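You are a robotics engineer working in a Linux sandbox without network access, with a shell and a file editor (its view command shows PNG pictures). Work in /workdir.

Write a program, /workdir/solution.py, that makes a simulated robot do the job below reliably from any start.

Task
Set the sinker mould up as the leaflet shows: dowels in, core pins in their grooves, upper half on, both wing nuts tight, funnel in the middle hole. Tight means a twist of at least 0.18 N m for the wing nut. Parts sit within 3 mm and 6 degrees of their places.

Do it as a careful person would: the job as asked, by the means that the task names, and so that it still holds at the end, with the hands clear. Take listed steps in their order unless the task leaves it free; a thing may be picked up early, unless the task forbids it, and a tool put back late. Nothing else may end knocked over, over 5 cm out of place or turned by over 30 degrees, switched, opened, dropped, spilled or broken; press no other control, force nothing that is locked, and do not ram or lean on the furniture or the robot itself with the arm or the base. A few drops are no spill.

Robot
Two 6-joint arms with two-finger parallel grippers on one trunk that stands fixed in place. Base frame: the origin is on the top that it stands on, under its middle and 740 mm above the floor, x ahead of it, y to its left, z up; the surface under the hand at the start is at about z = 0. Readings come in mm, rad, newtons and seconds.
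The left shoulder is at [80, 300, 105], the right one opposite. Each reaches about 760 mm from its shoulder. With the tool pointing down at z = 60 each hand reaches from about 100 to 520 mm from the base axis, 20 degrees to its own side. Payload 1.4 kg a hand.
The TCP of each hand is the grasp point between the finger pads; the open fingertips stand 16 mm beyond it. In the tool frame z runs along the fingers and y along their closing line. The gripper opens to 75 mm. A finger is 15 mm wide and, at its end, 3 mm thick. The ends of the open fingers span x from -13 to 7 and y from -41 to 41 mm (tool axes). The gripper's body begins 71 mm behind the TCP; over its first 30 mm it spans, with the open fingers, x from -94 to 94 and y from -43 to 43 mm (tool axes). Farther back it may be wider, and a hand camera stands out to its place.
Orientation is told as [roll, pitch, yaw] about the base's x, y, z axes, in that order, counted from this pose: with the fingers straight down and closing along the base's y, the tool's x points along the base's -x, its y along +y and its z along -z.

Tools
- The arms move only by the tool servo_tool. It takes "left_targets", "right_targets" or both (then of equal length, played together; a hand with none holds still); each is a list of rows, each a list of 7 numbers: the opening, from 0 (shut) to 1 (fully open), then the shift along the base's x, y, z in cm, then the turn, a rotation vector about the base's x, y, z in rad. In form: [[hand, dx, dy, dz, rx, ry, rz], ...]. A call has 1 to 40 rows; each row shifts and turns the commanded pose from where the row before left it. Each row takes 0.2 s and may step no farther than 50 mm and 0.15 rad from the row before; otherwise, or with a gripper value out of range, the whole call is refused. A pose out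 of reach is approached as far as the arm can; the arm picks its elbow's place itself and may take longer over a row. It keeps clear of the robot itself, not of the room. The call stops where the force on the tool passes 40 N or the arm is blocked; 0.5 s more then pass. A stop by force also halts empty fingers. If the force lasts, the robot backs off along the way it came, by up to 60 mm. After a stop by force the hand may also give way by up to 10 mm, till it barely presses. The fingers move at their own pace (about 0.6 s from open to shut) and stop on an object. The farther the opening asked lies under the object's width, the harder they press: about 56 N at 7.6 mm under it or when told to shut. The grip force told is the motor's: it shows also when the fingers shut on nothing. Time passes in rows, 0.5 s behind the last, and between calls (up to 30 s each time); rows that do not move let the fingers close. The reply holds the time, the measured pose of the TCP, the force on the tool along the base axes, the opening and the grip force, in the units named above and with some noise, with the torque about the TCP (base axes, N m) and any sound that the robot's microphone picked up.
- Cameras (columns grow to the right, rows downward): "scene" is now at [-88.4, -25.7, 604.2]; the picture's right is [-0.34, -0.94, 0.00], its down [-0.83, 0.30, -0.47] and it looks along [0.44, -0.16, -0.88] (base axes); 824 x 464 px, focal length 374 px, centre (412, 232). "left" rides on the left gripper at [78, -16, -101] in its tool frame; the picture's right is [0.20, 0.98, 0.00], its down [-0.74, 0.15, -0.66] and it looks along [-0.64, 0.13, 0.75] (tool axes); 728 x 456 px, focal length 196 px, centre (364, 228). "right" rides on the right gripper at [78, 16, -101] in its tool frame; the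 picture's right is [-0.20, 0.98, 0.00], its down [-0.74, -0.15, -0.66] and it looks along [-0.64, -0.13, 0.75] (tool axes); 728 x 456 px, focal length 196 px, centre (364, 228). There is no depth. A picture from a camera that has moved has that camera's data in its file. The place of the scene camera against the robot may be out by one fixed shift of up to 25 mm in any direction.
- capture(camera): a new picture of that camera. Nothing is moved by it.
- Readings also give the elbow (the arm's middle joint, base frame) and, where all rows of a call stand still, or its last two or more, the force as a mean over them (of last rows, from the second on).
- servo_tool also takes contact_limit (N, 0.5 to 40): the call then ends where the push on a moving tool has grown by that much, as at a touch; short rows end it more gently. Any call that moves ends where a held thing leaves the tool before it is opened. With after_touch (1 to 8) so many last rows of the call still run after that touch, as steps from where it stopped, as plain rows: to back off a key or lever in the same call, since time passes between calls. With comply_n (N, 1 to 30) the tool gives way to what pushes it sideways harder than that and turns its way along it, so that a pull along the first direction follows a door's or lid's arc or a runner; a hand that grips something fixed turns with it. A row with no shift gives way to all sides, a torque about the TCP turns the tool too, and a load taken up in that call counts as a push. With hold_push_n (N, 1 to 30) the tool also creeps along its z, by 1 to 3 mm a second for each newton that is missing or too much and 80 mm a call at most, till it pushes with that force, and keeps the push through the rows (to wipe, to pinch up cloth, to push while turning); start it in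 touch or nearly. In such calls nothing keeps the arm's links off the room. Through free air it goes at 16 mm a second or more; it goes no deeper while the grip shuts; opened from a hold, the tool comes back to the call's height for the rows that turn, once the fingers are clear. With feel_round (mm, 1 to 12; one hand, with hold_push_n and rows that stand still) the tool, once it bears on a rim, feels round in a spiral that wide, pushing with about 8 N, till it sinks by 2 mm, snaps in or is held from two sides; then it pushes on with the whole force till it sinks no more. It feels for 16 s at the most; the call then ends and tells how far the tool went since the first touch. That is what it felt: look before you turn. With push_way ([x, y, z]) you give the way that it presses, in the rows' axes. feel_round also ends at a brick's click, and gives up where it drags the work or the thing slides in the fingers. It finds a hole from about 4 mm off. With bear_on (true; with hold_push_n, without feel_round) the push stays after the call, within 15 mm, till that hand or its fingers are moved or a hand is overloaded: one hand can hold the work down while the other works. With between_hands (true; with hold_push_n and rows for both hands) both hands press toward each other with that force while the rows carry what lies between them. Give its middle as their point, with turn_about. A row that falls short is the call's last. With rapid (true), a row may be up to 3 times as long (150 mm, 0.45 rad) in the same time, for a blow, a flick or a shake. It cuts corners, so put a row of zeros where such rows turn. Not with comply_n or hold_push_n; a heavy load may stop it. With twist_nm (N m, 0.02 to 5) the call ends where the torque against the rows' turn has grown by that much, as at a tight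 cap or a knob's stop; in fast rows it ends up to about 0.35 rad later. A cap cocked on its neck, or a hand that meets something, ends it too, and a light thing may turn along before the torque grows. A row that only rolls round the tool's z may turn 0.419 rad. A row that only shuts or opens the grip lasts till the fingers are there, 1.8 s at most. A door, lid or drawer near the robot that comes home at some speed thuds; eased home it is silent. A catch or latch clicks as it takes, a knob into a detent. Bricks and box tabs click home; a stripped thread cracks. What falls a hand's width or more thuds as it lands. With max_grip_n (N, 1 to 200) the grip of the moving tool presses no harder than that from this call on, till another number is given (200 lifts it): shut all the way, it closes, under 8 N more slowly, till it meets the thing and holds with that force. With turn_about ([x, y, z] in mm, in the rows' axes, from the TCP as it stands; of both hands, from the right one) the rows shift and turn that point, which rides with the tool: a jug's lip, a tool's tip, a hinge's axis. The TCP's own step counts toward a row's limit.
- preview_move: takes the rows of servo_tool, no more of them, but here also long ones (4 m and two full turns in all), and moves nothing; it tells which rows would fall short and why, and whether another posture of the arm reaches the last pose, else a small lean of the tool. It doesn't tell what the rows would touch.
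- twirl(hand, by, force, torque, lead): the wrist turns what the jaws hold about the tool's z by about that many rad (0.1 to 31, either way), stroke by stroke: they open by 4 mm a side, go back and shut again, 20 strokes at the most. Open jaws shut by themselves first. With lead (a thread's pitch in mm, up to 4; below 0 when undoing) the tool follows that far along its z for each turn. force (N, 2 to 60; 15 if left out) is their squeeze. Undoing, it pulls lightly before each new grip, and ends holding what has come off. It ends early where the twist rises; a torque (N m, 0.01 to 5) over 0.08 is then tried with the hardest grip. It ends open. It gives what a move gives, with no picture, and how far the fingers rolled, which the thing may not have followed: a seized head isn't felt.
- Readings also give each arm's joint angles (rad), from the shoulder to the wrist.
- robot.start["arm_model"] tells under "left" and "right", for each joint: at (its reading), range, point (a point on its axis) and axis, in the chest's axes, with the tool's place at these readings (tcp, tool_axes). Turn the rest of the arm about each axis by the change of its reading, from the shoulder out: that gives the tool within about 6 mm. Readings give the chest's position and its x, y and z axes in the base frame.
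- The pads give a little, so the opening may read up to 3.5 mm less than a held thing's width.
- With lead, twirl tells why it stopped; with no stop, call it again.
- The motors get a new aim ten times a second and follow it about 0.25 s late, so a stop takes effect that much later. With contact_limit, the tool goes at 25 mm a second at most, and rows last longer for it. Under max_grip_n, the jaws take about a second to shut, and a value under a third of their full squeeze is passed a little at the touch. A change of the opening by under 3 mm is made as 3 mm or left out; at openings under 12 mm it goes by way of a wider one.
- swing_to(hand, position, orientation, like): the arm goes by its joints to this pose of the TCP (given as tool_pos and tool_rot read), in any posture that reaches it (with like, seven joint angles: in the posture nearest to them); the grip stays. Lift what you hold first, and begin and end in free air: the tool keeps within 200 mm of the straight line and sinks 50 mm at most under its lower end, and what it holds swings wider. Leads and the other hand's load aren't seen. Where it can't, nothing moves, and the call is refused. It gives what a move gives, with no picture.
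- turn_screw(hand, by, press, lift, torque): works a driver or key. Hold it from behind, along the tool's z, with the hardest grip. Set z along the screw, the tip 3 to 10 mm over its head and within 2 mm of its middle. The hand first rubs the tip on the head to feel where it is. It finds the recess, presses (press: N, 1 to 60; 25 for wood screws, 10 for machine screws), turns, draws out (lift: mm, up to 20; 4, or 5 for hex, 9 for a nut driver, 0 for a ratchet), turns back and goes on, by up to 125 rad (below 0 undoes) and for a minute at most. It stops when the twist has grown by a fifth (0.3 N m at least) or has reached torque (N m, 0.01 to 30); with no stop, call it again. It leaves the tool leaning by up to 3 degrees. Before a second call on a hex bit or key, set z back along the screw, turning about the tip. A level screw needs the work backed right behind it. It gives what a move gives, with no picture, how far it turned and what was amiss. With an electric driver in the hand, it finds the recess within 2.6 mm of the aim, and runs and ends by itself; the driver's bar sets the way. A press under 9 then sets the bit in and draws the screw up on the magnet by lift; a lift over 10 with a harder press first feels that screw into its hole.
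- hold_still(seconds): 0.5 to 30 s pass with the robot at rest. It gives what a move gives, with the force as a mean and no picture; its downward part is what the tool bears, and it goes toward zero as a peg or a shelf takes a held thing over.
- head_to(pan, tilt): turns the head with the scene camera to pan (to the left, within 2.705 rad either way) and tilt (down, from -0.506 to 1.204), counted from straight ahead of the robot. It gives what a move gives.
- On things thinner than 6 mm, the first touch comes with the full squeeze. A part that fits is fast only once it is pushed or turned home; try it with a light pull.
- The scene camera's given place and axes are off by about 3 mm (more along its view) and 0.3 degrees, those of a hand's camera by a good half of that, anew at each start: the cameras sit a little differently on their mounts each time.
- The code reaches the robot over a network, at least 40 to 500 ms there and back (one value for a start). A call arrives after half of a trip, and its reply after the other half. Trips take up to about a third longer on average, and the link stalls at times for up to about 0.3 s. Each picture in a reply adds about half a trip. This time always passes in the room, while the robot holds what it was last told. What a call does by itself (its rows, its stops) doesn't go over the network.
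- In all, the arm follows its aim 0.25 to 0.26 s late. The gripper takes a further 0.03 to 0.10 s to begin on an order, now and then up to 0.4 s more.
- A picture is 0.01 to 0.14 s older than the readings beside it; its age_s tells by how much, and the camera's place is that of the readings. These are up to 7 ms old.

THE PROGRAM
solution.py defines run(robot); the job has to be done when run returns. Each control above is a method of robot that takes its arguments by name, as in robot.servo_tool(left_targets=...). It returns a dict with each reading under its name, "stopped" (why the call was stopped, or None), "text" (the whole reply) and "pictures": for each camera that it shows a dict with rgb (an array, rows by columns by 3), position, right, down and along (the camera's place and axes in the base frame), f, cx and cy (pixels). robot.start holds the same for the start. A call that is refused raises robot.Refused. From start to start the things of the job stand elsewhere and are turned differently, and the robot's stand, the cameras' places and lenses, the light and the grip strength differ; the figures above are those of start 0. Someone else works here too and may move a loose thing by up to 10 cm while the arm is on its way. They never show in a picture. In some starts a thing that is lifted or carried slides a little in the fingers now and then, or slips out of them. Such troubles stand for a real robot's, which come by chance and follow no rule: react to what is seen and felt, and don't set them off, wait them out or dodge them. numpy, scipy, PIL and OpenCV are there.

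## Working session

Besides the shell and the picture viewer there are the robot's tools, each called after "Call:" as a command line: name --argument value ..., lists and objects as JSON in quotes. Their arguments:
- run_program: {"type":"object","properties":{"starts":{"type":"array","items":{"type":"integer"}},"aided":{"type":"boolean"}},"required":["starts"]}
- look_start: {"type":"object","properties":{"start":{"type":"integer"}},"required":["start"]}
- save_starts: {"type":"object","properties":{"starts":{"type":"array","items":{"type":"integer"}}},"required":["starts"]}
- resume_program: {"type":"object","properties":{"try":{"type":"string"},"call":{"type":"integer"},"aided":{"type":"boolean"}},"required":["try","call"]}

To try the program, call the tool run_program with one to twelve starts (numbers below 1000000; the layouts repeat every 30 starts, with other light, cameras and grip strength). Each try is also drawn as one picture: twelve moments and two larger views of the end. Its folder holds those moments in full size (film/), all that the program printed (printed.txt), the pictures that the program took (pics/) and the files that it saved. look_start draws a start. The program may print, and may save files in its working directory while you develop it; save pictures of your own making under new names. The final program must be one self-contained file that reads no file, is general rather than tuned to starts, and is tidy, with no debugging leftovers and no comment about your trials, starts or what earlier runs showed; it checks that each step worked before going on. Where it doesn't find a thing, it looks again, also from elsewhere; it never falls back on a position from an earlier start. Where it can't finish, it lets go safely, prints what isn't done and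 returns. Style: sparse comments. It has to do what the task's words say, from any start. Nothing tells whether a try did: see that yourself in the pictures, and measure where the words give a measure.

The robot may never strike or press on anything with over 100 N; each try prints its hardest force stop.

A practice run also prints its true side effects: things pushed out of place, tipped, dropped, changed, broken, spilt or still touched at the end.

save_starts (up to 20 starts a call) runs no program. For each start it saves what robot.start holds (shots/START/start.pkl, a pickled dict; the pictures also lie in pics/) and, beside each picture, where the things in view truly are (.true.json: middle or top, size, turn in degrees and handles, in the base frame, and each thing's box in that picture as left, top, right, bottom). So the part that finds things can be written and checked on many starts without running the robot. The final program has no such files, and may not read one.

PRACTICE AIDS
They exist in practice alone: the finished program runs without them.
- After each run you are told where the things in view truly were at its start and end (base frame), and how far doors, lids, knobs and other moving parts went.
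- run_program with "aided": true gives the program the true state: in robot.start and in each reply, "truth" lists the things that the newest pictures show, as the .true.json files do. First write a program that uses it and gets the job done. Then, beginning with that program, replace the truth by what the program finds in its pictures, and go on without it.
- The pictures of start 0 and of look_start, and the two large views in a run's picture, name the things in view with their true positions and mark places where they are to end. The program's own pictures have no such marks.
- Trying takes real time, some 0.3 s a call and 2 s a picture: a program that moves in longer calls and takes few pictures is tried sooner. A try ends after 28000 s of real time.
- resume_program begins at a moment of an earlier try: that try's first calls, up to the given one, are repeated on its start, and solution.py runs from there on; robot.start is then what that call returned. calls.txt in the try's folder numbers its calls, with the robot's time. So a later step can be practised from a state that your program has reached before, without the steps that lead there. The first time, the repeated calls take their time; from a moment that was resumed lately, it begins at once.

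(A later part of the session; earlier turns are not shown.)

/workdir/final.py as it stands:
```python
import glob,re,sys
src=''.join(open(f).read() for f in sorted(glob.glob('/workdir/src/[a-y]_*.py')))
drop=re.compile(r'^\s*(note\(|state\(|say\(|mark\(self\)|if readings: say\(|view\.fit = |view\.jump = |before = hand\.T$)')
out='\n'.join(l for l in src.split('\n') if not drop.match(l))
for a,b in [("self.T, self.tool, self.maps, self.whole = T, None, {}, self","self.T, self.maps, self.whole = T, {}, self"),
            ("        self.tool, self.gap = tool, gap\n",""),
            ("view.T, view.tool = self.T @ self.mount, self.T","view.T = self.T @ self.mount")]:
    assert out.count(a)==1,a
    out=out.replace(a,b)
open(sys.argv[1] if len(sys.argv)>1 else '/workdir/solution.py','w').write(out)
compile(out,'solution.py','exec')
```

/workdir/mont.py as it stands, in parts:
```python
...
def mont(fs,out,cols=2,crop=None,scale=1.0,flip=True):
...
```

View /workdir/o.png

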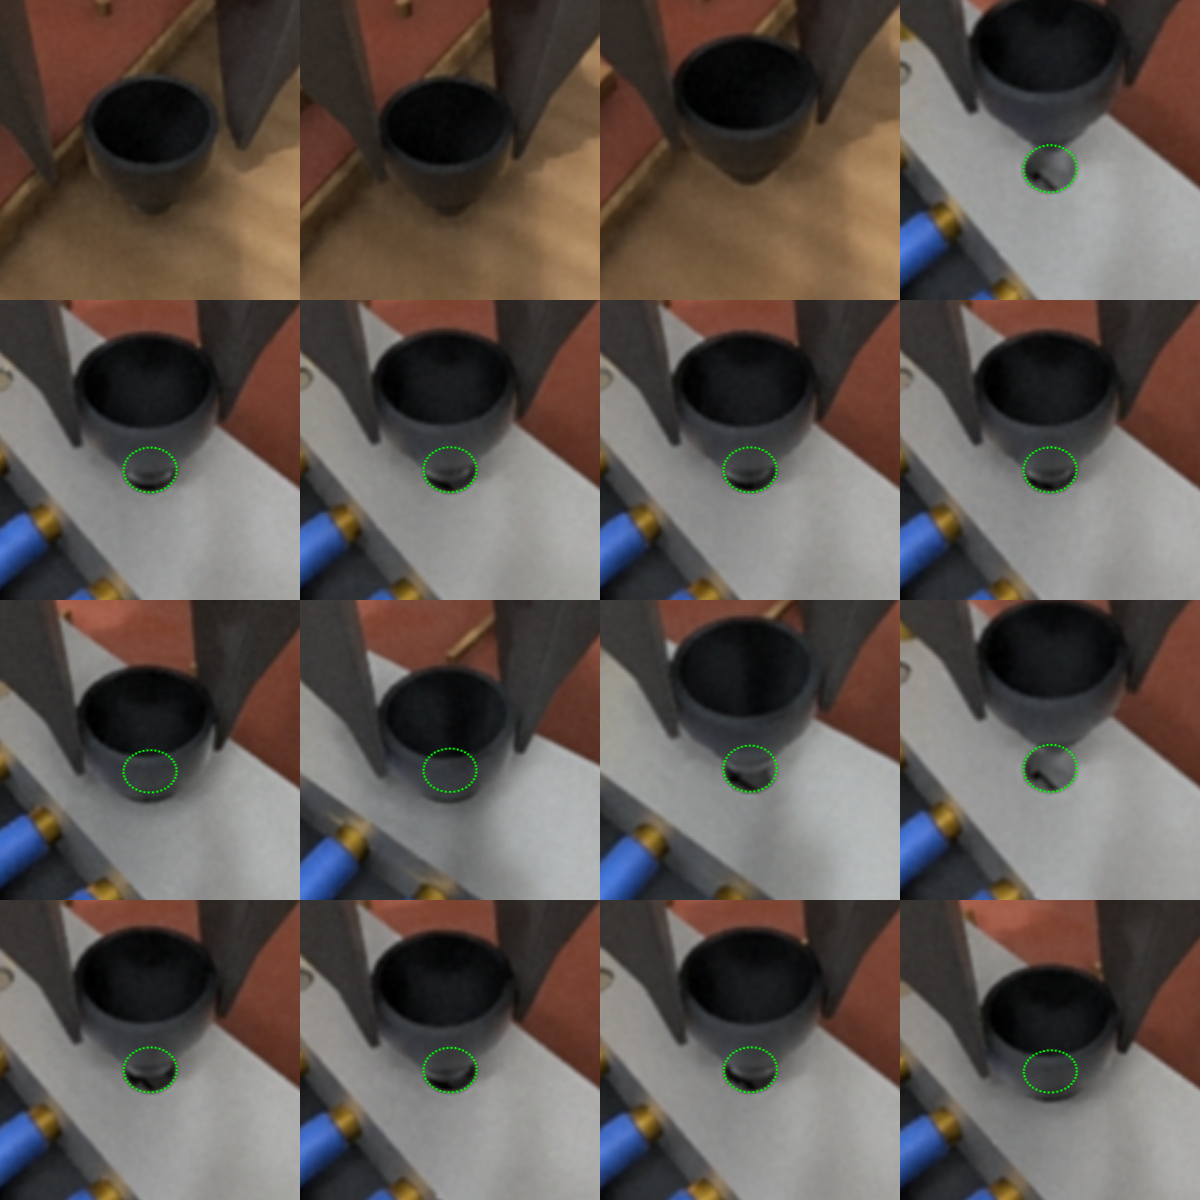

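```bash
cd /workdir; python3 final.py; awk 'length>120' solution.py; python3 -c "import solution"; grep -n "say(\|note(\|SPY\|state(\|mark(self" solution.py; cp solution.py final_v6.py; rm -rf src_v6; cp -r src src_v6; diff final_v5.py final_v6.py; wc -l solution.py
```

```text
530:    def mark(self):
1523c1523
<     xs, zs = np.arange(-20, 21, 2.0), np.arange(-20, 5, 2.0)
---
>     xs, zs = np.arange(-22, 23, 2.0), np.arange(-22, 7, 2.0)
1535c1535
<         most, least = (np.array([f(side, near) for side in reach]) for f in (cv2.dilate, cv2.erode))
---
>         most, least = (np.array([f(side, near, borderValue=-50) for side in reach]) for f in (cv2.dilate, cv2.erode))
1551c1551
<     poses, costs = [], []
---
>     spots, moves = {}, []
1557,1560c1557,1559
<             S = pose(turns[unlike.argmin()] @ T[:3, :3], station.rest[:3, 3])
<             poses.append(shifted(grounded(kind, S, relief), 1.2 * Z))
<             costs.append(onward + 5 * unlike.min())
<     best, moves = np.argsort(costs)[:16], []
---
>             S = grounded(kind, pose(turns[unlike.argmin()] @ T[:3, :3], station.rest[:3, 3]), relief)
>             spots.setdefault(tuple(S[:2, 3]), []).append((onward + 5 * unlike.min(), shifted(S, 1.2 * Z)))
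>     ends = [end for there in spots.values() for end in sorted(there, key=lambda end: end[0])[:5]]
1563,1564c1562,1563
<         if other and poses:
<             end = Station(other, np.array(poses)[best], 20, np.array(costs)[best])
---
>         if other and ends:
>             end = Station(other, [S for _, S in ends], 20, [cost for cost, _ in ends])
2088a2088,2089
>     if kind is FUNNEL:
>         return norm(off[:2]) < 3.5 and abs(off[2]) < 3 and turn < 0.1
2236 solution.py
```

Call:
run_program --starts '[408,409,410,411,412,413,435]'

```text
start 408: the program ran to its end; ended at 1337 s after 866 calls; force stops 0; side effects: none; picture: runs/065_start408/film.png
truly, at the start (base frame, mm): core pin middle [217.0, 160.0, 28.0], turned -90.0 degrees; core pin middle [217.0, 110.0, 28.0], turned -90.0 degrees; core pin middle [332.0, 160.0, 28.0], turned -90.0 degrees; core pin middle [332.0, 110.0, 28.0], turned -90.0 degrees; steel dowel middle [127.0, -229.0, 14.0], turned 23.0 degrees; steel dowel middle [388.0, -312.0, 28.0], turned 65.0 degrees; upper mould half middle [355.0, -50.0, 30.0], turned -90.0 degrees; pouring funnel middle [433.0, -213.0, 33.0], turned -136.0 degrees; wing nut middle [244.0, -363.0, 8.0], turned 154.0 degrees; wing nut middle [121.0, -172.0, 8.0], turned -174.0 degrees; casting board middle [290.0, -50.0, 14.0], turned -90.0 degrees; mould leaflet middle [577.0, -53.0, 133.0], turned -90.0 degrees; sinker mould middle [216.0, -50.0, 49.0], turned -90.0 degrees
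truly, at the end (base frame, mm): core pin middle [209.0, -33.0, 52.0], turned -91.0 degrees; core pin middle [209.0, -100.0, 52.0], turned -90.0 degrees; core pin middle [210.0, 0.0, 52.0], turned -91.0 degrees; core pin middle [209.0, -67.0, 52.0], turned -90.0 degrees; steel dowel middle [246.0, -118.0, 54.0], turned 141.0 degrees; steel dowel middle [214.0, 18.0, 54.0], turned -155.0 degrees; upper mould half middle [230.0, -51.0, 61.0], turned -90.0 degrees; pouring funnel middle [230.0, -50.0, 78.0], turned 111.0 degrees; wing nut middle [230.0, 35.0, 81.0], turned -133.0 degrees; wing nut middle [230.0, -135.0, 81.0], turned -150.0 degrees
The mould is set up.

start 409: the program ran to its end; ended at 1247 s after 813 calls; force stops 0; side effects: none; picture: runs/065_start409/film.png
truly, at the start (base frame, mm): core pin middle [267.0, 210.0, 28.0], turned -90.0 degrees; core pin middle [267.0, 160.0, 28.0], turned -90.0 degrees; core pin middle [382.0, 210.0, 28.0], turned -90.0 degrees; core pin middle [382.0, 160.0, 28.0], turned -90.0 degrees; steel dowel middle [164.0, -214.0, 14.0], turned -46.0 degrees; steel dowel middle [308.0, -148.0, 28.0], turned -16.0 degrees; upper mould half middle [405.0, 0.0, 30.0], turned -90.0 degrees; pouring funnel middle [359.0, -176.0, 33.0], turned 12.0 degrees; wing nut middle [404.0, -281.0, 9.0], turned -136.0 degrees; wing nut middle [475.0, -233.0, 22.0], turned -28.0 degrees; mould leaflet middle [629.0, 68.0, 133.0], turned -90.0 degrees; casting board middle [340.0, 0.0, 14.0], turned -90.0 degrees; sinker mould middle [266.0, 0.0, 49.0], turned -90.0 degrees
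truly, at the end (base frame, mm): core pin middle [259.0, 16.0, 52.0], turned -90.0 degrees; core pin middle [259.0, -49.0, 52.0], turned -90.0 degrees; core pin middle [259.0, 50.0, 52.0], turned -90.0 degrees; core pin middle [259.0, -17.0, 52.0], turned -90.0 degrees; steel dowel middle [264.0, 68.0, 54.0], turned 140.0 degrees; upper mould half middle [279.0, 1.0, 61.0], turned -90.0 degrees; pouring funnel middle [280.0, 0.0, 78.0], turned -52.0 degrees; wing nut middle [280.0, -85.0, 81.0], turned -153.0 degrees; wing nut middle [280.0, 85.0, 81.0], turned 123.0 degrees
The mould is set up.

start 410: the program ran to its end; ended at 1403 s after 871 calls; force stops 0; side effects: none; picture: runs/065_start410/film.png
truly, at the start (base frame, mm): core pin middle [267.0, 310.0, 28.0], turned -90.0 degrees; core pin middle [267.0, 260.0, 28.0], turned -90.0 degrees; core pin middle [382.0, 310.0, 28.0], turned -90.0 degrees; core pin middle [382.0, 260.0, 28.0], turned -90.0 degrees; steel dowel middle [330.0, -216.0, 14.0], turned -179.0 degrees; steel dowel middle [385.0, -203.0, 14.0], turned -140.0 degrees; upper mould half middle [405.0, 100.0, 30.0], turned -90.0 degrees; pouring funnel middle [450.0, -47.0, 33.0], turned 135.0 degrees; wing nut middle [175.0, -107.0, 8.0], turned -139.0 degrees; wing nut middle [266.0, -183.0, 8.0], turned -165.0 degrees; casting board middle [340.0, 100.0, 14.0], turned -90.0 degrees; sinker mould middle [266.0, 100.0, 49.0], turned -90.0 degrees; mould leaflet middle [626.0, 4.0, 133.0], turned -92.0 degrees
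truly, at the end (base frame, mm): core pin middle [259.0, 117.0, 52.0], turned -91.0 degrees; core pin middle [259.0, 50.0, 52.0], turned -90.0 degrees; core pin middle [259.0, 149.0, 52.0], turned -90.0 degrees; core pin middle [259.0, 84.0, 52.0], turned -90.0 degrees; steel dowel middle [296.0, 32.0, 54.0], turned 112.0 degrees; steel dowel middle [264.0, 168.0, 54.0], turned 44.0 degrees; upper mould half middle [280.0, 100.0, 61.0], turned -90.0 degrees; pouring funnel middle [280.0, 99.0, 78.0], turned 123.0 degrees; wing nut middle [280.0, 15.0, 81.0], turned -73.0 degrees; wing nut middle [280.0, 185.0, 81.0], turned 132.0 degrees; sinker mould middle [266.0, 100.0, 49.0], turned -90.0 degrees
The mould is set up.

start 411: the program ran to its end; ended at 1350 s after 767 calls; force stops 0; side effects: none; picture: runs/065_start411/film.png
truly, at the start (base frame, mm): core pin middle [267.0, 110.0, 28.0], turned -90.0 degrees; core pin middle [267.0, 60.0, 28.0], turned -90.0 degrees; core pin middle [382.0, 110.0, 28.0], turned -90.0 degrees; core pin middle [382.0, 60.0, 28.0], turned -90.0 degrees; steel dowel middle [179.0, 41.0, 14.0], turned -125.0 degrees; steel dowel middle [209.0, -335.0, 28.0], turned 99.0 degrees; upper mould half middle [405.0, -100.0, 30.0], turned -90.0 degrees; pouring funnel middle [486.0, -226.0, 33.0], turned -108.0 degrees; wing nut middle [512.0, -79.0, 8.0], turned -128.0 degrees; wing nut middle [298.0, -411.0, 8.0], turned -17.0 degrees; casting board middle [340.0, -100.0, 14.0], turned -90.0 degrees; sinker mould middle [266.0, -100.0, 49.0], turned -90.0 degrees; mould leaflet middle [628.0, -163.0, 133.0], turned -91.0 degrees
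truly, at the end (base frame, mm): core pin middle [259.0, -84.0, 52.0], turned -89.0 degrees; core pin middle [259.0, -150.0, 52.0], turned -91.0 degrees; core pin middle [257.0, -51.0, 52.0], turned -91.0 degrees; core pin middle [259.0, -117.0, 52.0], turned -89.0 degrees; steel dowel middle [296.0, -168.0, 54.0], turned -148.0 degrees; upper mould half middle [280.0, -101.0, 61.0], turned -90.0 degrees; pouring funnel middle [280.0, -100.0, 78.0], turned -140.0 degrees; wing nut middle [280.0, -15.0, 81.0], turned 34.0 degrees; wing nut middle [280.0, -185.0, 81.0], turned -171.0 degrees
The mould is set up.

start 412: the program ran to its end; ended at 1156 s after 763 calls; force stops 0; side effects: none; picture: runs/065_start412/film.png
truly, at the start (base frame, mm): core pin middle [267.0, 210.0, 28.0], turned -90.0 degrees; core pin middle [267.0, 160.0, 28.0], turned -90.0 degrees; core pin middle [382.0, 210.0, 28.0], turned -90.0 degrees; core pin middle [382.0, 160.0, 28.0], turned -90.0 degrees; steel dowel middle [209.0, -139.0, 28.0], turned -100.0 degrees; steel dowel middle [452.0, -256.0, 28.0], turned 40.0 degrees; upper mould half middle [405.0, 0.0, 30.0], turned -90.0 degrees; pouring funnel middle [488.0, -128.0, 33.0], turned 90.0 degrees; wing nut middle [241.0, -280.0, 11.0], turned 163.0 degrees; wing nut middle [330.0, -161.0, 22.0], turned 51.0 degrees; casting board middle [340.0, 0.0, 14.0], turned -90.0 degrees; sinker mould middle [266.0, 0.0, 49.0], turned -90.0 degrees; mould leaflet middle [625.0, -6.0, 133.0], turned -89.0 degrees
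truly, at the end (base frame, mm): core pin middle [259.0, 17.0, 52.0], turned -90.0 degrees; core pin middle [259.0, -49.0, 52.0], turned -90.0 degrees; core pin middle [259.0, 50.0, 52.0], turned -90.0 degrees; core pin middle [259.0, -16.0, 52.0], turned -90.0 degrees; steel dowel middle [264.0, 68.0, 54.0], turned 33.0 degrees; upper mould half middle [280.0, 1.0, 61.0], turned -90.0 degrees; pouring funnel middle [280.0, 1.0, 78.0], turned -109.0 degrees; wing nut middle [280.0, 85.0, 81.0], turned 117.0 degrees; wing nut middle [280.0, -85.0, 81.0], turned -155.0 degrees
Setback: the dowel is not where it was.
The mould is set up.

start 413: the program ran to its end; ended at 1386 s after 802 calls; force stops 0; side effects: none; picture: runs/065_start413/film.png
truly, at the start (base frame, mm): core pin middle [267.0, 210.0, 28.0], turned -90.0 degrees; core pin middle [267.0, 160.0, 28.0], turned -90.0 degrees; core pin middle [382.0, 210.0, 28.0], turned -90.0 degrees; core pin middle [382.0, 160.0, 28.0], turned -90.0 degrees; steel dowel middle [210.0, -177.0, 28.0], turned -174.0 degrees; steel dowel middle [408.0, -279.0, 14.0], turned 94.0 degrees; upper mould half middle [405.0, 0.0, 30.0], turned -90.0 degrees; pouring funnel middle [168.0, -198.0, 19.0], turned 81.0 degrees; wing nut middle [367.0, -219.0, 22.0], turned -94.0 degrees; wing nut middle [268.0, -290.0, 8.0], turned 120.0 degrees; casting board middle [340.0, 0.0, 14.0], turned -90.0 degrees; sinker mould middle [266.0, 0.0, 49.0], turned -90.0 degrees; mould leaflet middle [612.0, -3.0, 133.0], turned -90.0 degrees
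truly, at the end (base frame, mm): core pin middle [259.0, 17.0, 52.0], turned -90.0 degrees; core pin middle [258.0, -49.0, 52.0], turned -90.0 degrees; core pin middle [259.0, 50.0, 52.0], turned -90.0 degrees; core pin middle [258.0, -16.0, 52.0], turned -90.0 degrees; steel dowel middle [296.0, -68.0, 54.0], turned -120.0 degrees; steel dowel middle [264.0, 68.0, 54.0], turned 98.0 degrees; upper mould half middle [279.0, 1.0, 61.0], turned -90.0 degrees; pouring funnel middle [280.0, 0.0, 78.0], turned 36.0 degrees; wing nut middle [280.0, -85.0, 81.0], turned -153.0 degrees; wing nut middle [280.0, 85.0, 81.0], turned -62.0 degrees
The mould is set up.

start 435: the program ran to its end; ended at 1933 s after 1092 calls; force stops 0; side effects: none; picture: runs/065_start435/film.png
truly, at the start (base frame, mm): core pin middle [267.0, 210.0, 28.0], turned -90.0 degrees; core pin middle [267.0, 160.0, 28.0], turned -90.0 degrees; core pin middle [382.0, 210.0, 28.0], turned -90.0 degrees; core pin middle [382.0, 160.0, 28.0], turned -90.0 degrees; steel dowel middle [411.0, -251.0, 28.0], turned 124.0 degrees; steel dowel middle [150.0, -164.0, 14.0], turned -162.0 degrees; upper mould half middle [405.0, 0.0, 30.0], turned -90.0 degrees; pouring funnel middle [311.0, -293.0, 19.0], turned 118.0 degrees; wing nut middle [486.0, -4.0, 22.0], turned -38.0 degrees; wing nut middle [504.0, -208.0, 11.0], turned 101.0 degrees; casting board middle [340.0, 0.0, 14.0], turned -90.0 degrees; sinker mould middle [266.0, 0.0, 49.0], turned -90.0 degrees; mould leaflet middle [620.0, 0.0, 133.0], turned -90.0 degrees
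truly, at the end (base frame, mm): core pin middle [259.0, 17.0, 52.0], turned -90.0 degrees; core pin middle [259.0, -49.0, 52.0], turned -90.0 degrees; core pin middle [259.0, 50.0, 52.0], turned -90.0 degrees; core pin middle [258.0, -16.0, 52.0], turned -90.0 degrees; steel dowel middle [264.0, 68.0, 54.0], turned 132.0 degrees; upper mould half middle [279.0, 1.0, 61.0], turned -90.0 degrees; pouring funnel middle [280.0, 1.0, 78.0], turned 127.0 degrees; wing nut middle [280.0, -85.0, 81.0], turned -154.0 degrees; wing nut middle [280.0, 85.0, 81.0], turned -64.0 degrees
Setback: the hand does not get to the wing nut.
Setback: the hand does not get to the wing nut.
Setback: the fingers closed to 0 mm on the wing nut.
The mould is set up.
```

```bash
cd /workdir; ls runs/065_start435/film; cat mont.py
```

```text
00_0s.png
01_38s.png
02_102s.png
03_167s.png
04_272s.png
05_424s.png
06_654s.png
07_811s.png
08_1012s.png
09_1248s.png
10_1625s.png
11_1933s.png
import cv2,numpy as np,sys
def mont(fs,out,cols=2,crop=None,scale=1.0,flip=True):
    ims=[]
    for f in fs:
        im=cv2.imread(f) if isinstance(f,str) else f
        if flip and not (isinstance(f,str) and 'scene' in f): im=im[::-1,::-1]
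        if crop: im=im[crop[1]:crop[3],crop[0]:crop[2]]
        im=cv2.resize(im,None,fx=scale,fy=scale,interpolation=cv2.INTER_CUBIC)
        if isinstance(f,str): cv2.putText(im,f.split('/')[-1][:-4],(4,14),0,0.5,(0,255,0),1)
        ims.append(im)
    h=max(i.shape[0] for i in ims); w=max(i.shape[1] for i in ims)
    ims=[cv2.copyMakeBorder(i,0,h-i.shape[0],0,w-i.shape[1],0) for i in ims]
    while len(ims)%cols: ims.append(np.zeros_like(ims[0]))
    cv2.imwrite(out,np.vstack([np.hstack(ims[i:i+cols]) for i in range(0,len(ims),cols)]))
```

View /workdir/runs/065_start435/film.png

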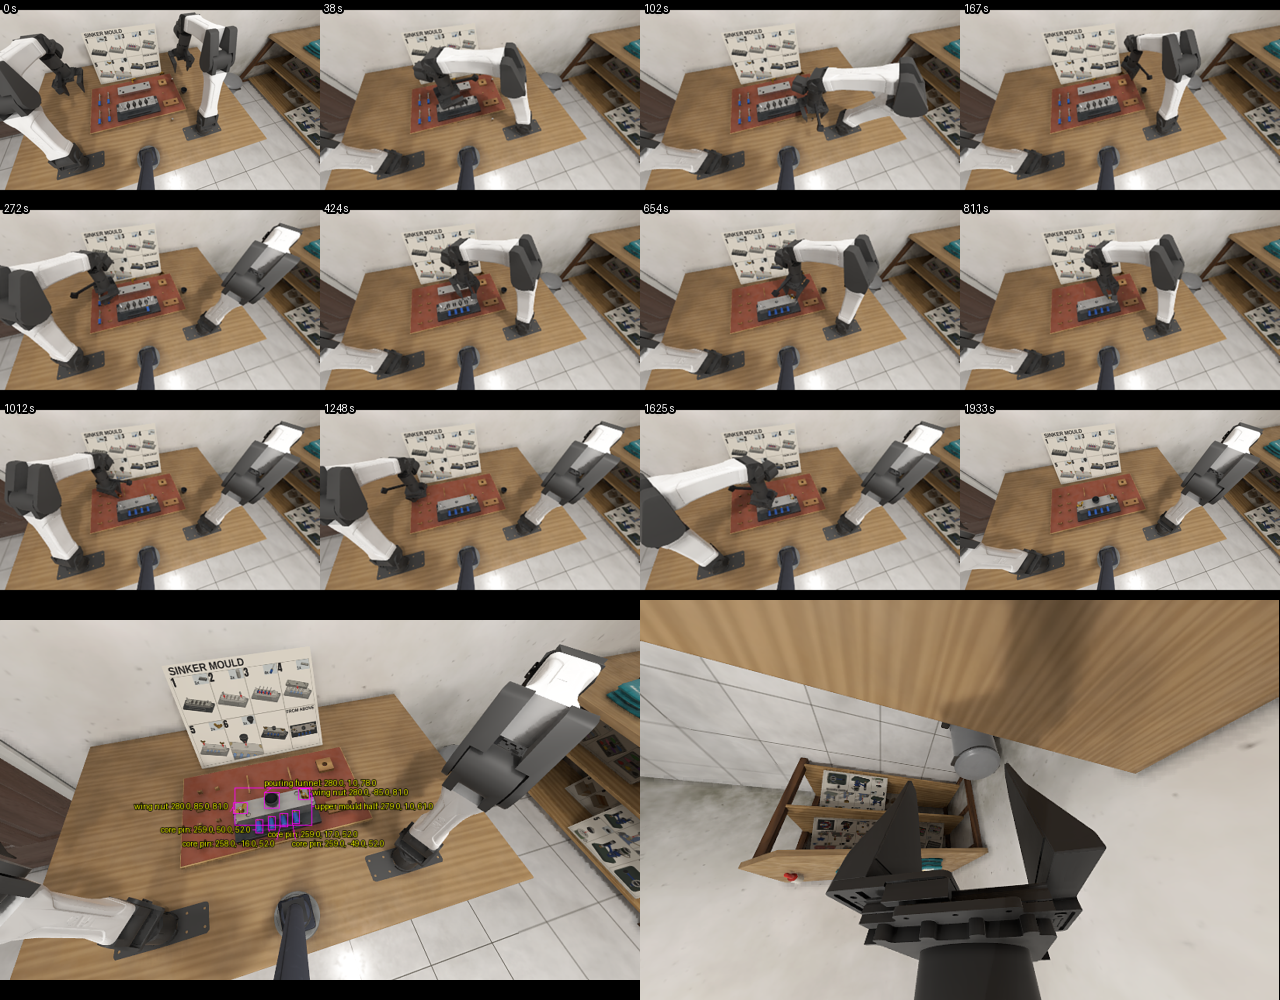

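```bash
cd /workdir; cat > t_end.py <<'E'
import glob,sys,cv2,numpy as np
from mont import mont
ims=[]
for d in sorted(glob.glob('runs/%s_*'%sys.argv[1])):
    fs=sorted((f for f in glob.glob(d+'/pics/*.png') if 'scene' not in f),key=lambda f:int(f.split('/')[-1].split('_')[0]))[-2:]
    for f in fs:
        im=cv2.imread(f)[::-1,::-1][110:390,174:554].copy()
        cv2.putText(im,d[-3:]+' '+f.split('/')[-1][:-4],(4,14),0,0.5,(0,255,0),1); ims.append(im)
mont(ims,'o.png',4,flip=False)
E
python3 t_end.py 065
```

```text
(no output)
```

View /workdir/o.png

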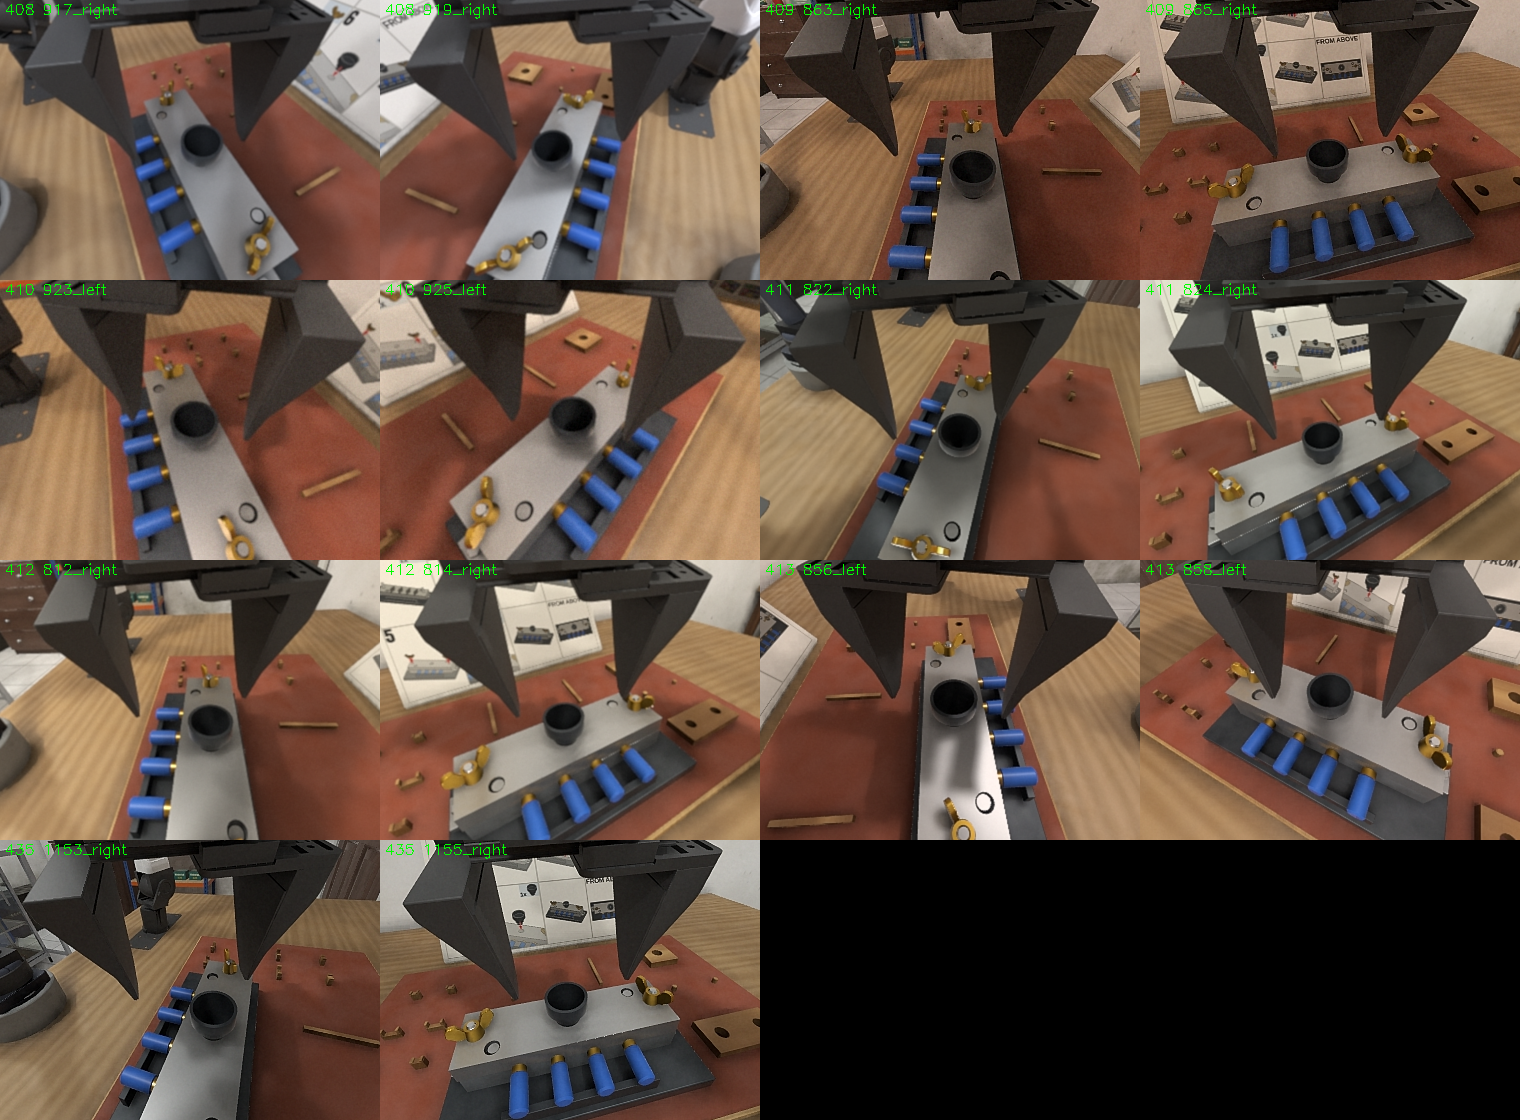

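Call:
run_program --starts '[414,415,416,417,418,419,420]'

```text
start 414: the program ran to its end; ended at 1262 s after 837 calls; force stops 0; side effects: none; picture: runs/066_start414/film.png
truly, at the start (base frame, mm): core pin middle [267.0, 210.0, 28.0], turned -90.0 degrees; core pin middle [267.0, 160.0, 28.0], turned -90.0 degrees; core pin middle [382.0, 210.0, 28.0], turned -90.0 degrees; core pin middle [382.0, 160.0, 28.0], turned -90.0 degrees; steel dowel middle [183.0, -224.0, 14.0], turned -148.0 degrees; steel dowel middle [256.0, -308.0, 14.0], turned -114.0 degrees; upper mould half middle [405.0, 0.0, 30.0], turned -90.0 degrees; pouring funnel middle [343.0, -217.0, 33.0], turned -34.0 degrees; wing nut middle [476.0, -161.0, 22.0], turned -42.0 degrees; wing nut middle [409.0, -293.0, 8.0], turned -90.0 degrees; casting board middle [340.0, 0.0, 14.0], turned -90.0 degrees; sinker mould middle [266.0, 0.0, 49.0], turned -90.0 degrees; mould leaflet middle [620.0, 0.0, 133.0], turned -90.0 degrees
truly, at the end (base frame, mm): core pin middle [258.0, 17.0, 52.0], turned -90.0 degrees; core pin middle [259.0, -50.0, 52.0], turned -90.0 degrees; core pin middle [259.0, 50.0, 52.0], turned -91.0 degrees; core pin middle [259.0, -16.0, 52.0], turned -90.0 degrees; steel dowel middle [264.0, 68.0, 54.0], turned -163.0 degrees; upper mould half middle [279.0, 1.0, 61.0], turned -90.0 degrees; pouring funnel middle [279.0, 0.0, 78.0], turned 1.0 degrees; wing nut middle [280.0, -85.0, 81.0], turned 23.0 degrees; wing nut middle [280.0, 85.0, 81.0], turned -64.0 degrees
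Setback: the hand does not get to the wing nut.
The mould is set up.

start 415: the program ran to its end; ended at 1327 s after 820 calls; force stops 0; side effects: none; picture: runs/066_start415/film.png
truly, at the start (base frame, mm): core pin middle [267.0, 260.0, 28.0], turned -90.0 degrees; core pin middle [267.0, 210.0, 28.0], turned -90.0 degrees; core pin middle [382.0, 260.0, 28.0], turned -90.0 degrees; core pin middle [382.0, 210.0, 28.0], turned -90.0 degrees; steel dowel middle [322.0, -278.0, 14.0], turned 84.0 degrees; steel dowel middle [429.0, -197.0, 28.0], turned -79.0 degrees; upper mould half middle [405.0, 50.0, 30.0], turned -90.0 degrees; pouring funnel middle [170.0, -197.0, 19.0], turned -33.0 degrees; wing nut middle [476.0, 1.0, 22.0], turned -24.0 degrees; wing nut middle [341.0, -223.0, 11.0], turned -133.0 degrees; casting board middle [340.0, 50.0, 14.0], turned -90.0 degrees; sinker mould middle [266.0, 50.0, 49.0], turned -90.0 degrees; mould leaflet middle [618.0, 42.0, 133.0], turned -92.0 degrees
truly, at the end (base frame, mm): core pin middle [259.0, 67.0, 52.0], turned -91.0 degrees; core pin middle [259.0, 1.0, 52.0], turned -90.0 degrees; core pin middle [259.0, 99.0, 52.0], turned -90.0 degrees; core pin middle [259.0, 33.0, 52.0], turned -90.0 degrees; steel dowel middle [264.0, 118.0, 54.0], turned 43.0 degrees; upper mould half middle [280.0, 50.0, 61.0], turned -90.0 degrees; pouring funnel middle [280.0, 50.0, 78.0], turned 163.0 degrees; wing nut middle [280.0, -35.0, 81.0], turned -155.0 degrees; wing nut middle [280.0, 135.0, 81.0], turned 123.0 degrees
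The mould is set up.

start 416: the program ran to its end; ended at 1365 s after 825 calls; force stops 0; side effects: none; picture: runs/066_start416/film.png
truly, at the start (base frame, mm): core pin middle [267.0, 310.0, 28.0], turned -90.0 degrees; core pin middle [267.0, 260.0, 28.0], turned -90.0 degrees; core pin middle [382.0, 310.0, 28.0], turned -90.0 degrees; core pin middle [382.0, 260.0, 28.0], turned -90.0 degrees; steel dowel middle [413.0, -148.0, 28.0], turned -156.0 degrees; steel dowel middle [464.0, -144.0, 28.0], turned -3.0 degrees; upper mould half middle [405.0, 100.0, 30.0], turned -90.0 degrees; pouring funnel middle [201.0, -81.0, 33.0], turned -74.0 degrees; wing nut middle [193.0, -145.0, 22.0], turned 20.0 degrees; wing nut middle [358.0, -204.0, 8.0], turned 90.0 degrees; casting board middle [340.0, 100.0, 14.0], turned -90.0 degrees; sinker mould middle [266.0, 100.0, 49.0], turned -90.0 degrees; mould leaflet middle [618.0, 57.0, 133.0], turned -93.0 degrees
truly, at the end (base frame, mm): core pin middle [259.0, 117.0, 52.0], turned -91.0 degrees; core pin middle [258.0, 51.0, 52.0], turned -90.0 degrees; core pin middle [259.0, 150.0, 52.0], turned -90.0 degrees; core pin middle [258.0, 84.0, 52.0], turned -90.0 degrees; steel dowel middle [296.0, 32.0, 54.0], turned -154.0 degrees; steel dowel middle [264.0, 168.0, 54.0], turned -133.0 degrees; upper mould half middle [279.0, 101.0, 61.0], turned -90.0 degrees; pouring funnel middle [279.0, 101.0, 78.0], turned -44.0 degrees; wing nut middle [280.0, 15.0, 81.0], turned -67.0 degrees; wing nut middle [280.0, 185.0, 81.0], turned 132.0 degrees; sinker mould middle [266.0, 100.0, 49.0], turned -90.0 degrees
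Setback: the dowel is not where it was.
The mould is set up.

start 417: the program ran to its end; ended at 1325 s after 847 calls; force stops 0; side effects: none; picture: runs/066_start417/film.png
truly, at the start (base frame, mm): core pin middle [267.0, 210.0, 28.0], turned -90.0 degrees; core pin middle [267.0, 160.0, 28.0], turned -90.0 degrees; core pin middle [382.0, 210.0, 28.0], turned -90.0 degrees; core pin middle [382.0, 160.0, 28.0], turned -90.0 degrees; steel dowel middle [194.0, -218.0, 28.0], turned -32.0 degrees; steel dowel middle [156.0, -117.0, 14.0], turned 76.0 degrees; upper mould half middle [405.0, 0.0, 30.0], turned -90.0 degrees; pouring funnel middle [469.0, -208.0, 33.0], turned -5.0 degrees; wing nut middle [383.0, -280.0, 8.0], turned -24.0 degrees; wing nut middle [482.0, -75.0, 22.0], turned -119.0 degrees; casting board middle [340.0, 0.0, 14.0], turned -90.0 degrees; sinker mould middle [266.0, 0.0, 49.0], turned -90.0 degrees; mould leaflet middle [616.0, -4.0, 133.0], turned -90.0 degrees
truly, at the end (base frame, mm): core pin middle [259.0, 17.0, 52.0], turned -90.0 degrees; core pin middle [258.0, -50.0, 52.0], turned -90.0 degrees; core pin middle [259.0, 50.0, 52.0], turned -90.0 degrees; core pin middle [259.0, -17.0, 52.0], turned -90.0 degrees; steel dowel middle [264.0, 68.0, 54.0], turned -116.0 degrees; upper mould half middle [280.0, 1.0, 61.0], turned -90.0 degrees; pouring funnel middle [280.0, 0.0, 78.0], turned 180.0 degrees; wing nut middle [280.0, 85.0, 81.0], turned 122.0 degrees; wing nut middle [280.0, -85.0, 81.0], turned 132.0 degrees
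The mould is set up.

start 418: the program ran to its end; ended at 1358 s after 907 calls; force stops 0; side effects: none; picture: runs/066_start418/film.png
truly, at the start (base frame, mm): core pin middle [267.0, 210.0, 28.0], turned -90.0 degrees; core pin middle [267.0, 160.0, 28.0], turned -90.0 degrees; core pin middle [382.0, 210.0, 28.0], turned -90.0 degrees; core pin middle [382.0, 160.0, 28.0], turned -90.0 degrees; steel dowel middle [363.0, -172.0, 28.0], turned -66.0 degrees; steel dowel middle [191.0, -134.0, 28.0], turned -125.0 degrees; upper mould half middle [405.0, 0.0, 30.0], turned -90.0 degrees; pouring funnel middle [457.0, -286.0, 14.0], turned 16.0 degrees; wing nut middle [365.0, -294.0, 8.0], turned 175.0 degrees; wing nut middle [488.0, 34.0, 22.0], turned 134.0 degrees; casting board middle [340.0, 0.0, 14.0], turned -90.0 degrees; sinker mould middle [266.0, 0.0, 49.0], turned -90.0 degrees; mould leaflet middle [620.0, 0.0, 133.0], turned -90.0 degrees
truly, at the end (base frame, mm): core pin middle [259.0, 16.0, 52.0], turned -90.0 degrees; core pin middle [259.0, -49.0, 52.0], turned -90.0 degrees; core pin middle [259.0, 50.0, 52.0], turned -90.0 degrees; core pin middle [258.0, -17.0, 52.0], turned -90.0 degrees; steel dowel middle [264.0, 68.0, 54.0], turned 75.0 degrees; upper mould half middle [280.0, 1.0, 61.0], turned -91.0 degrees; pouring funnel middle [280.0, 1.0, 78.0], turned -105.0 degrees; wing nut middle [280.0, 85.0, 81.0], turned 88.0 degrees; wing nut middle [280.0, -85.0, 81.0], turned 144.0 degrees
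The mould is set up.

start 419: the program ran to its end; ended at 1576 s after 847 calls; force stops 0; side effects: none; picture: runs/066_start419/film.png
truly, at the start (base frame, mm): core pin middle [267.0, 210.0, 28.0], turned -90.0 degrees; core pin middle [267.0, 160.0, 28.0], turned -90.0 degrees; core pin middle [382.0, 210.0, 28.0], turned -90.0 degrees; core pin middle [382.0, 160.0, 28.0], turned -90.0 degrees; steel dowel middle [482.0, 31.0, 28.0], turned 82.0 degrees; steel dowel middle [462.0, -159.0, 28.0], turned 100.0 degrees; upper mould half middle [405.0, 0.0, 30.0], turned -90.0 degrees; pouring funnel middle [349.0, -187.0, 33.0], turned 16.0 degrees; wing nut middle [333.0, -294.0, 8.0], turned 54.0 degrees; wing nut middle [450.0, -255.0, 22.0], turned 135.0 degrees; casting board middle [340.0, 0.0, 14.0], turned -90.0 degrees; sinker mould middle [266.0, 0.0, 49.0], turned -90.0 degrees; mould leaflet middle [613.0, 11.0, 133.0], turned -92.0 degrees
truly, at the end (base frame, mm): core pin middle [259.0, 17.0, 52.0], turned -90.0 degrees; core pin middle [258.0, -49.0, 52.0], turned -90.0 degrees; core pin middle [259.0, 49.0, 52.0], turned -90.0 degrees; core pin middle [259.0, -16.0, 52.0], turned -91.0 degrees; steel dowel middle [264.0, 68.0, 54.0], turned -136.0 degrees; upper mould half middle [279.0, 0.0, 61.0], turned -90.0 degrees; pouring funnel middle [280.0, 0.0, 78.0], turned 54.0 degrees; wing nut middle [280.0, -85.0, 81.0], turned -154.0 degrees; wing nut middle [280.0, 85.0, 81.0], turned 121.0 degrees
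The mould is set up.

start 420: the program ran to its end; ended at 1281 s after 835 calls; force stops 0; side effects: none; picture: runs/066_start420/film.png
truly, at the start (base frame, mm): core pin middle [267.0, 210.0, 28.0], turned -90.0 degrees; core pin middle [267.0, 160.0, 28.0], turned -90.0 degrees; core pin middle [382.0, 210.0, 28.0], turned -90.0 degrees; core pin middle [382.0, 160.0, 28.0], turned -90.0 degrees; steel dowel middle [355.0, -141.0, 28.0], turned 32.0 degrees; steel dowel middle [220.0, -281.0, 6.0], turned 180.0 degrees; upper mould half middle [405.0, 0.0, 30.0], turned -90.0 degrees; pouring funnel middle [306.0, -172.0, 33.0], turned 29.0 degrees; wing nut middle [357.0, -291.0, 8.0], turned -91.0 degrees; wing nut middle [299.0, -241.0, 22.0], turned -115.0 degrees; casting board middle [340.0, 0.0, 14.0], turned -90.0 degrees; sinker mould middle [266.0, 0.0, 49.0], turned -90.0 degrees; mould leaflet middle [622.0, -29.0, 133.0], turned -88.0 degrees
truly, at the end (base frame, mm): core pin middle [259.0, 17.0, 52.0], turned -90.0 degrees; core pin middle [258.0, -50.0, 52.0], turned -90.0 degrees; core pin middle [259.0, 50.0, 52.0], turned -91.0 degrees; core pin middle [259.0, -16.0, 52.0], turned -91.0 degrees; steel dowel middle [264.0, 68.0, 54.0], turned -135.0 degrees; upper mould half middle [279.0, 0.0, 61.0], turned -90.0 degrees; pouring funnel middle [279.0, 0.0, 78.0], turned 70.0 degrees; wing nut middle [280.0, 85.0, 81.0], turned 118.0 degrees; wing nut middle [280.0, -85.0, 81.0], turned -153.0 degrees
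The mould is set up.
```

```bash
cd /workdir; python3 t_end.py 066
```

```text
(no output)
```

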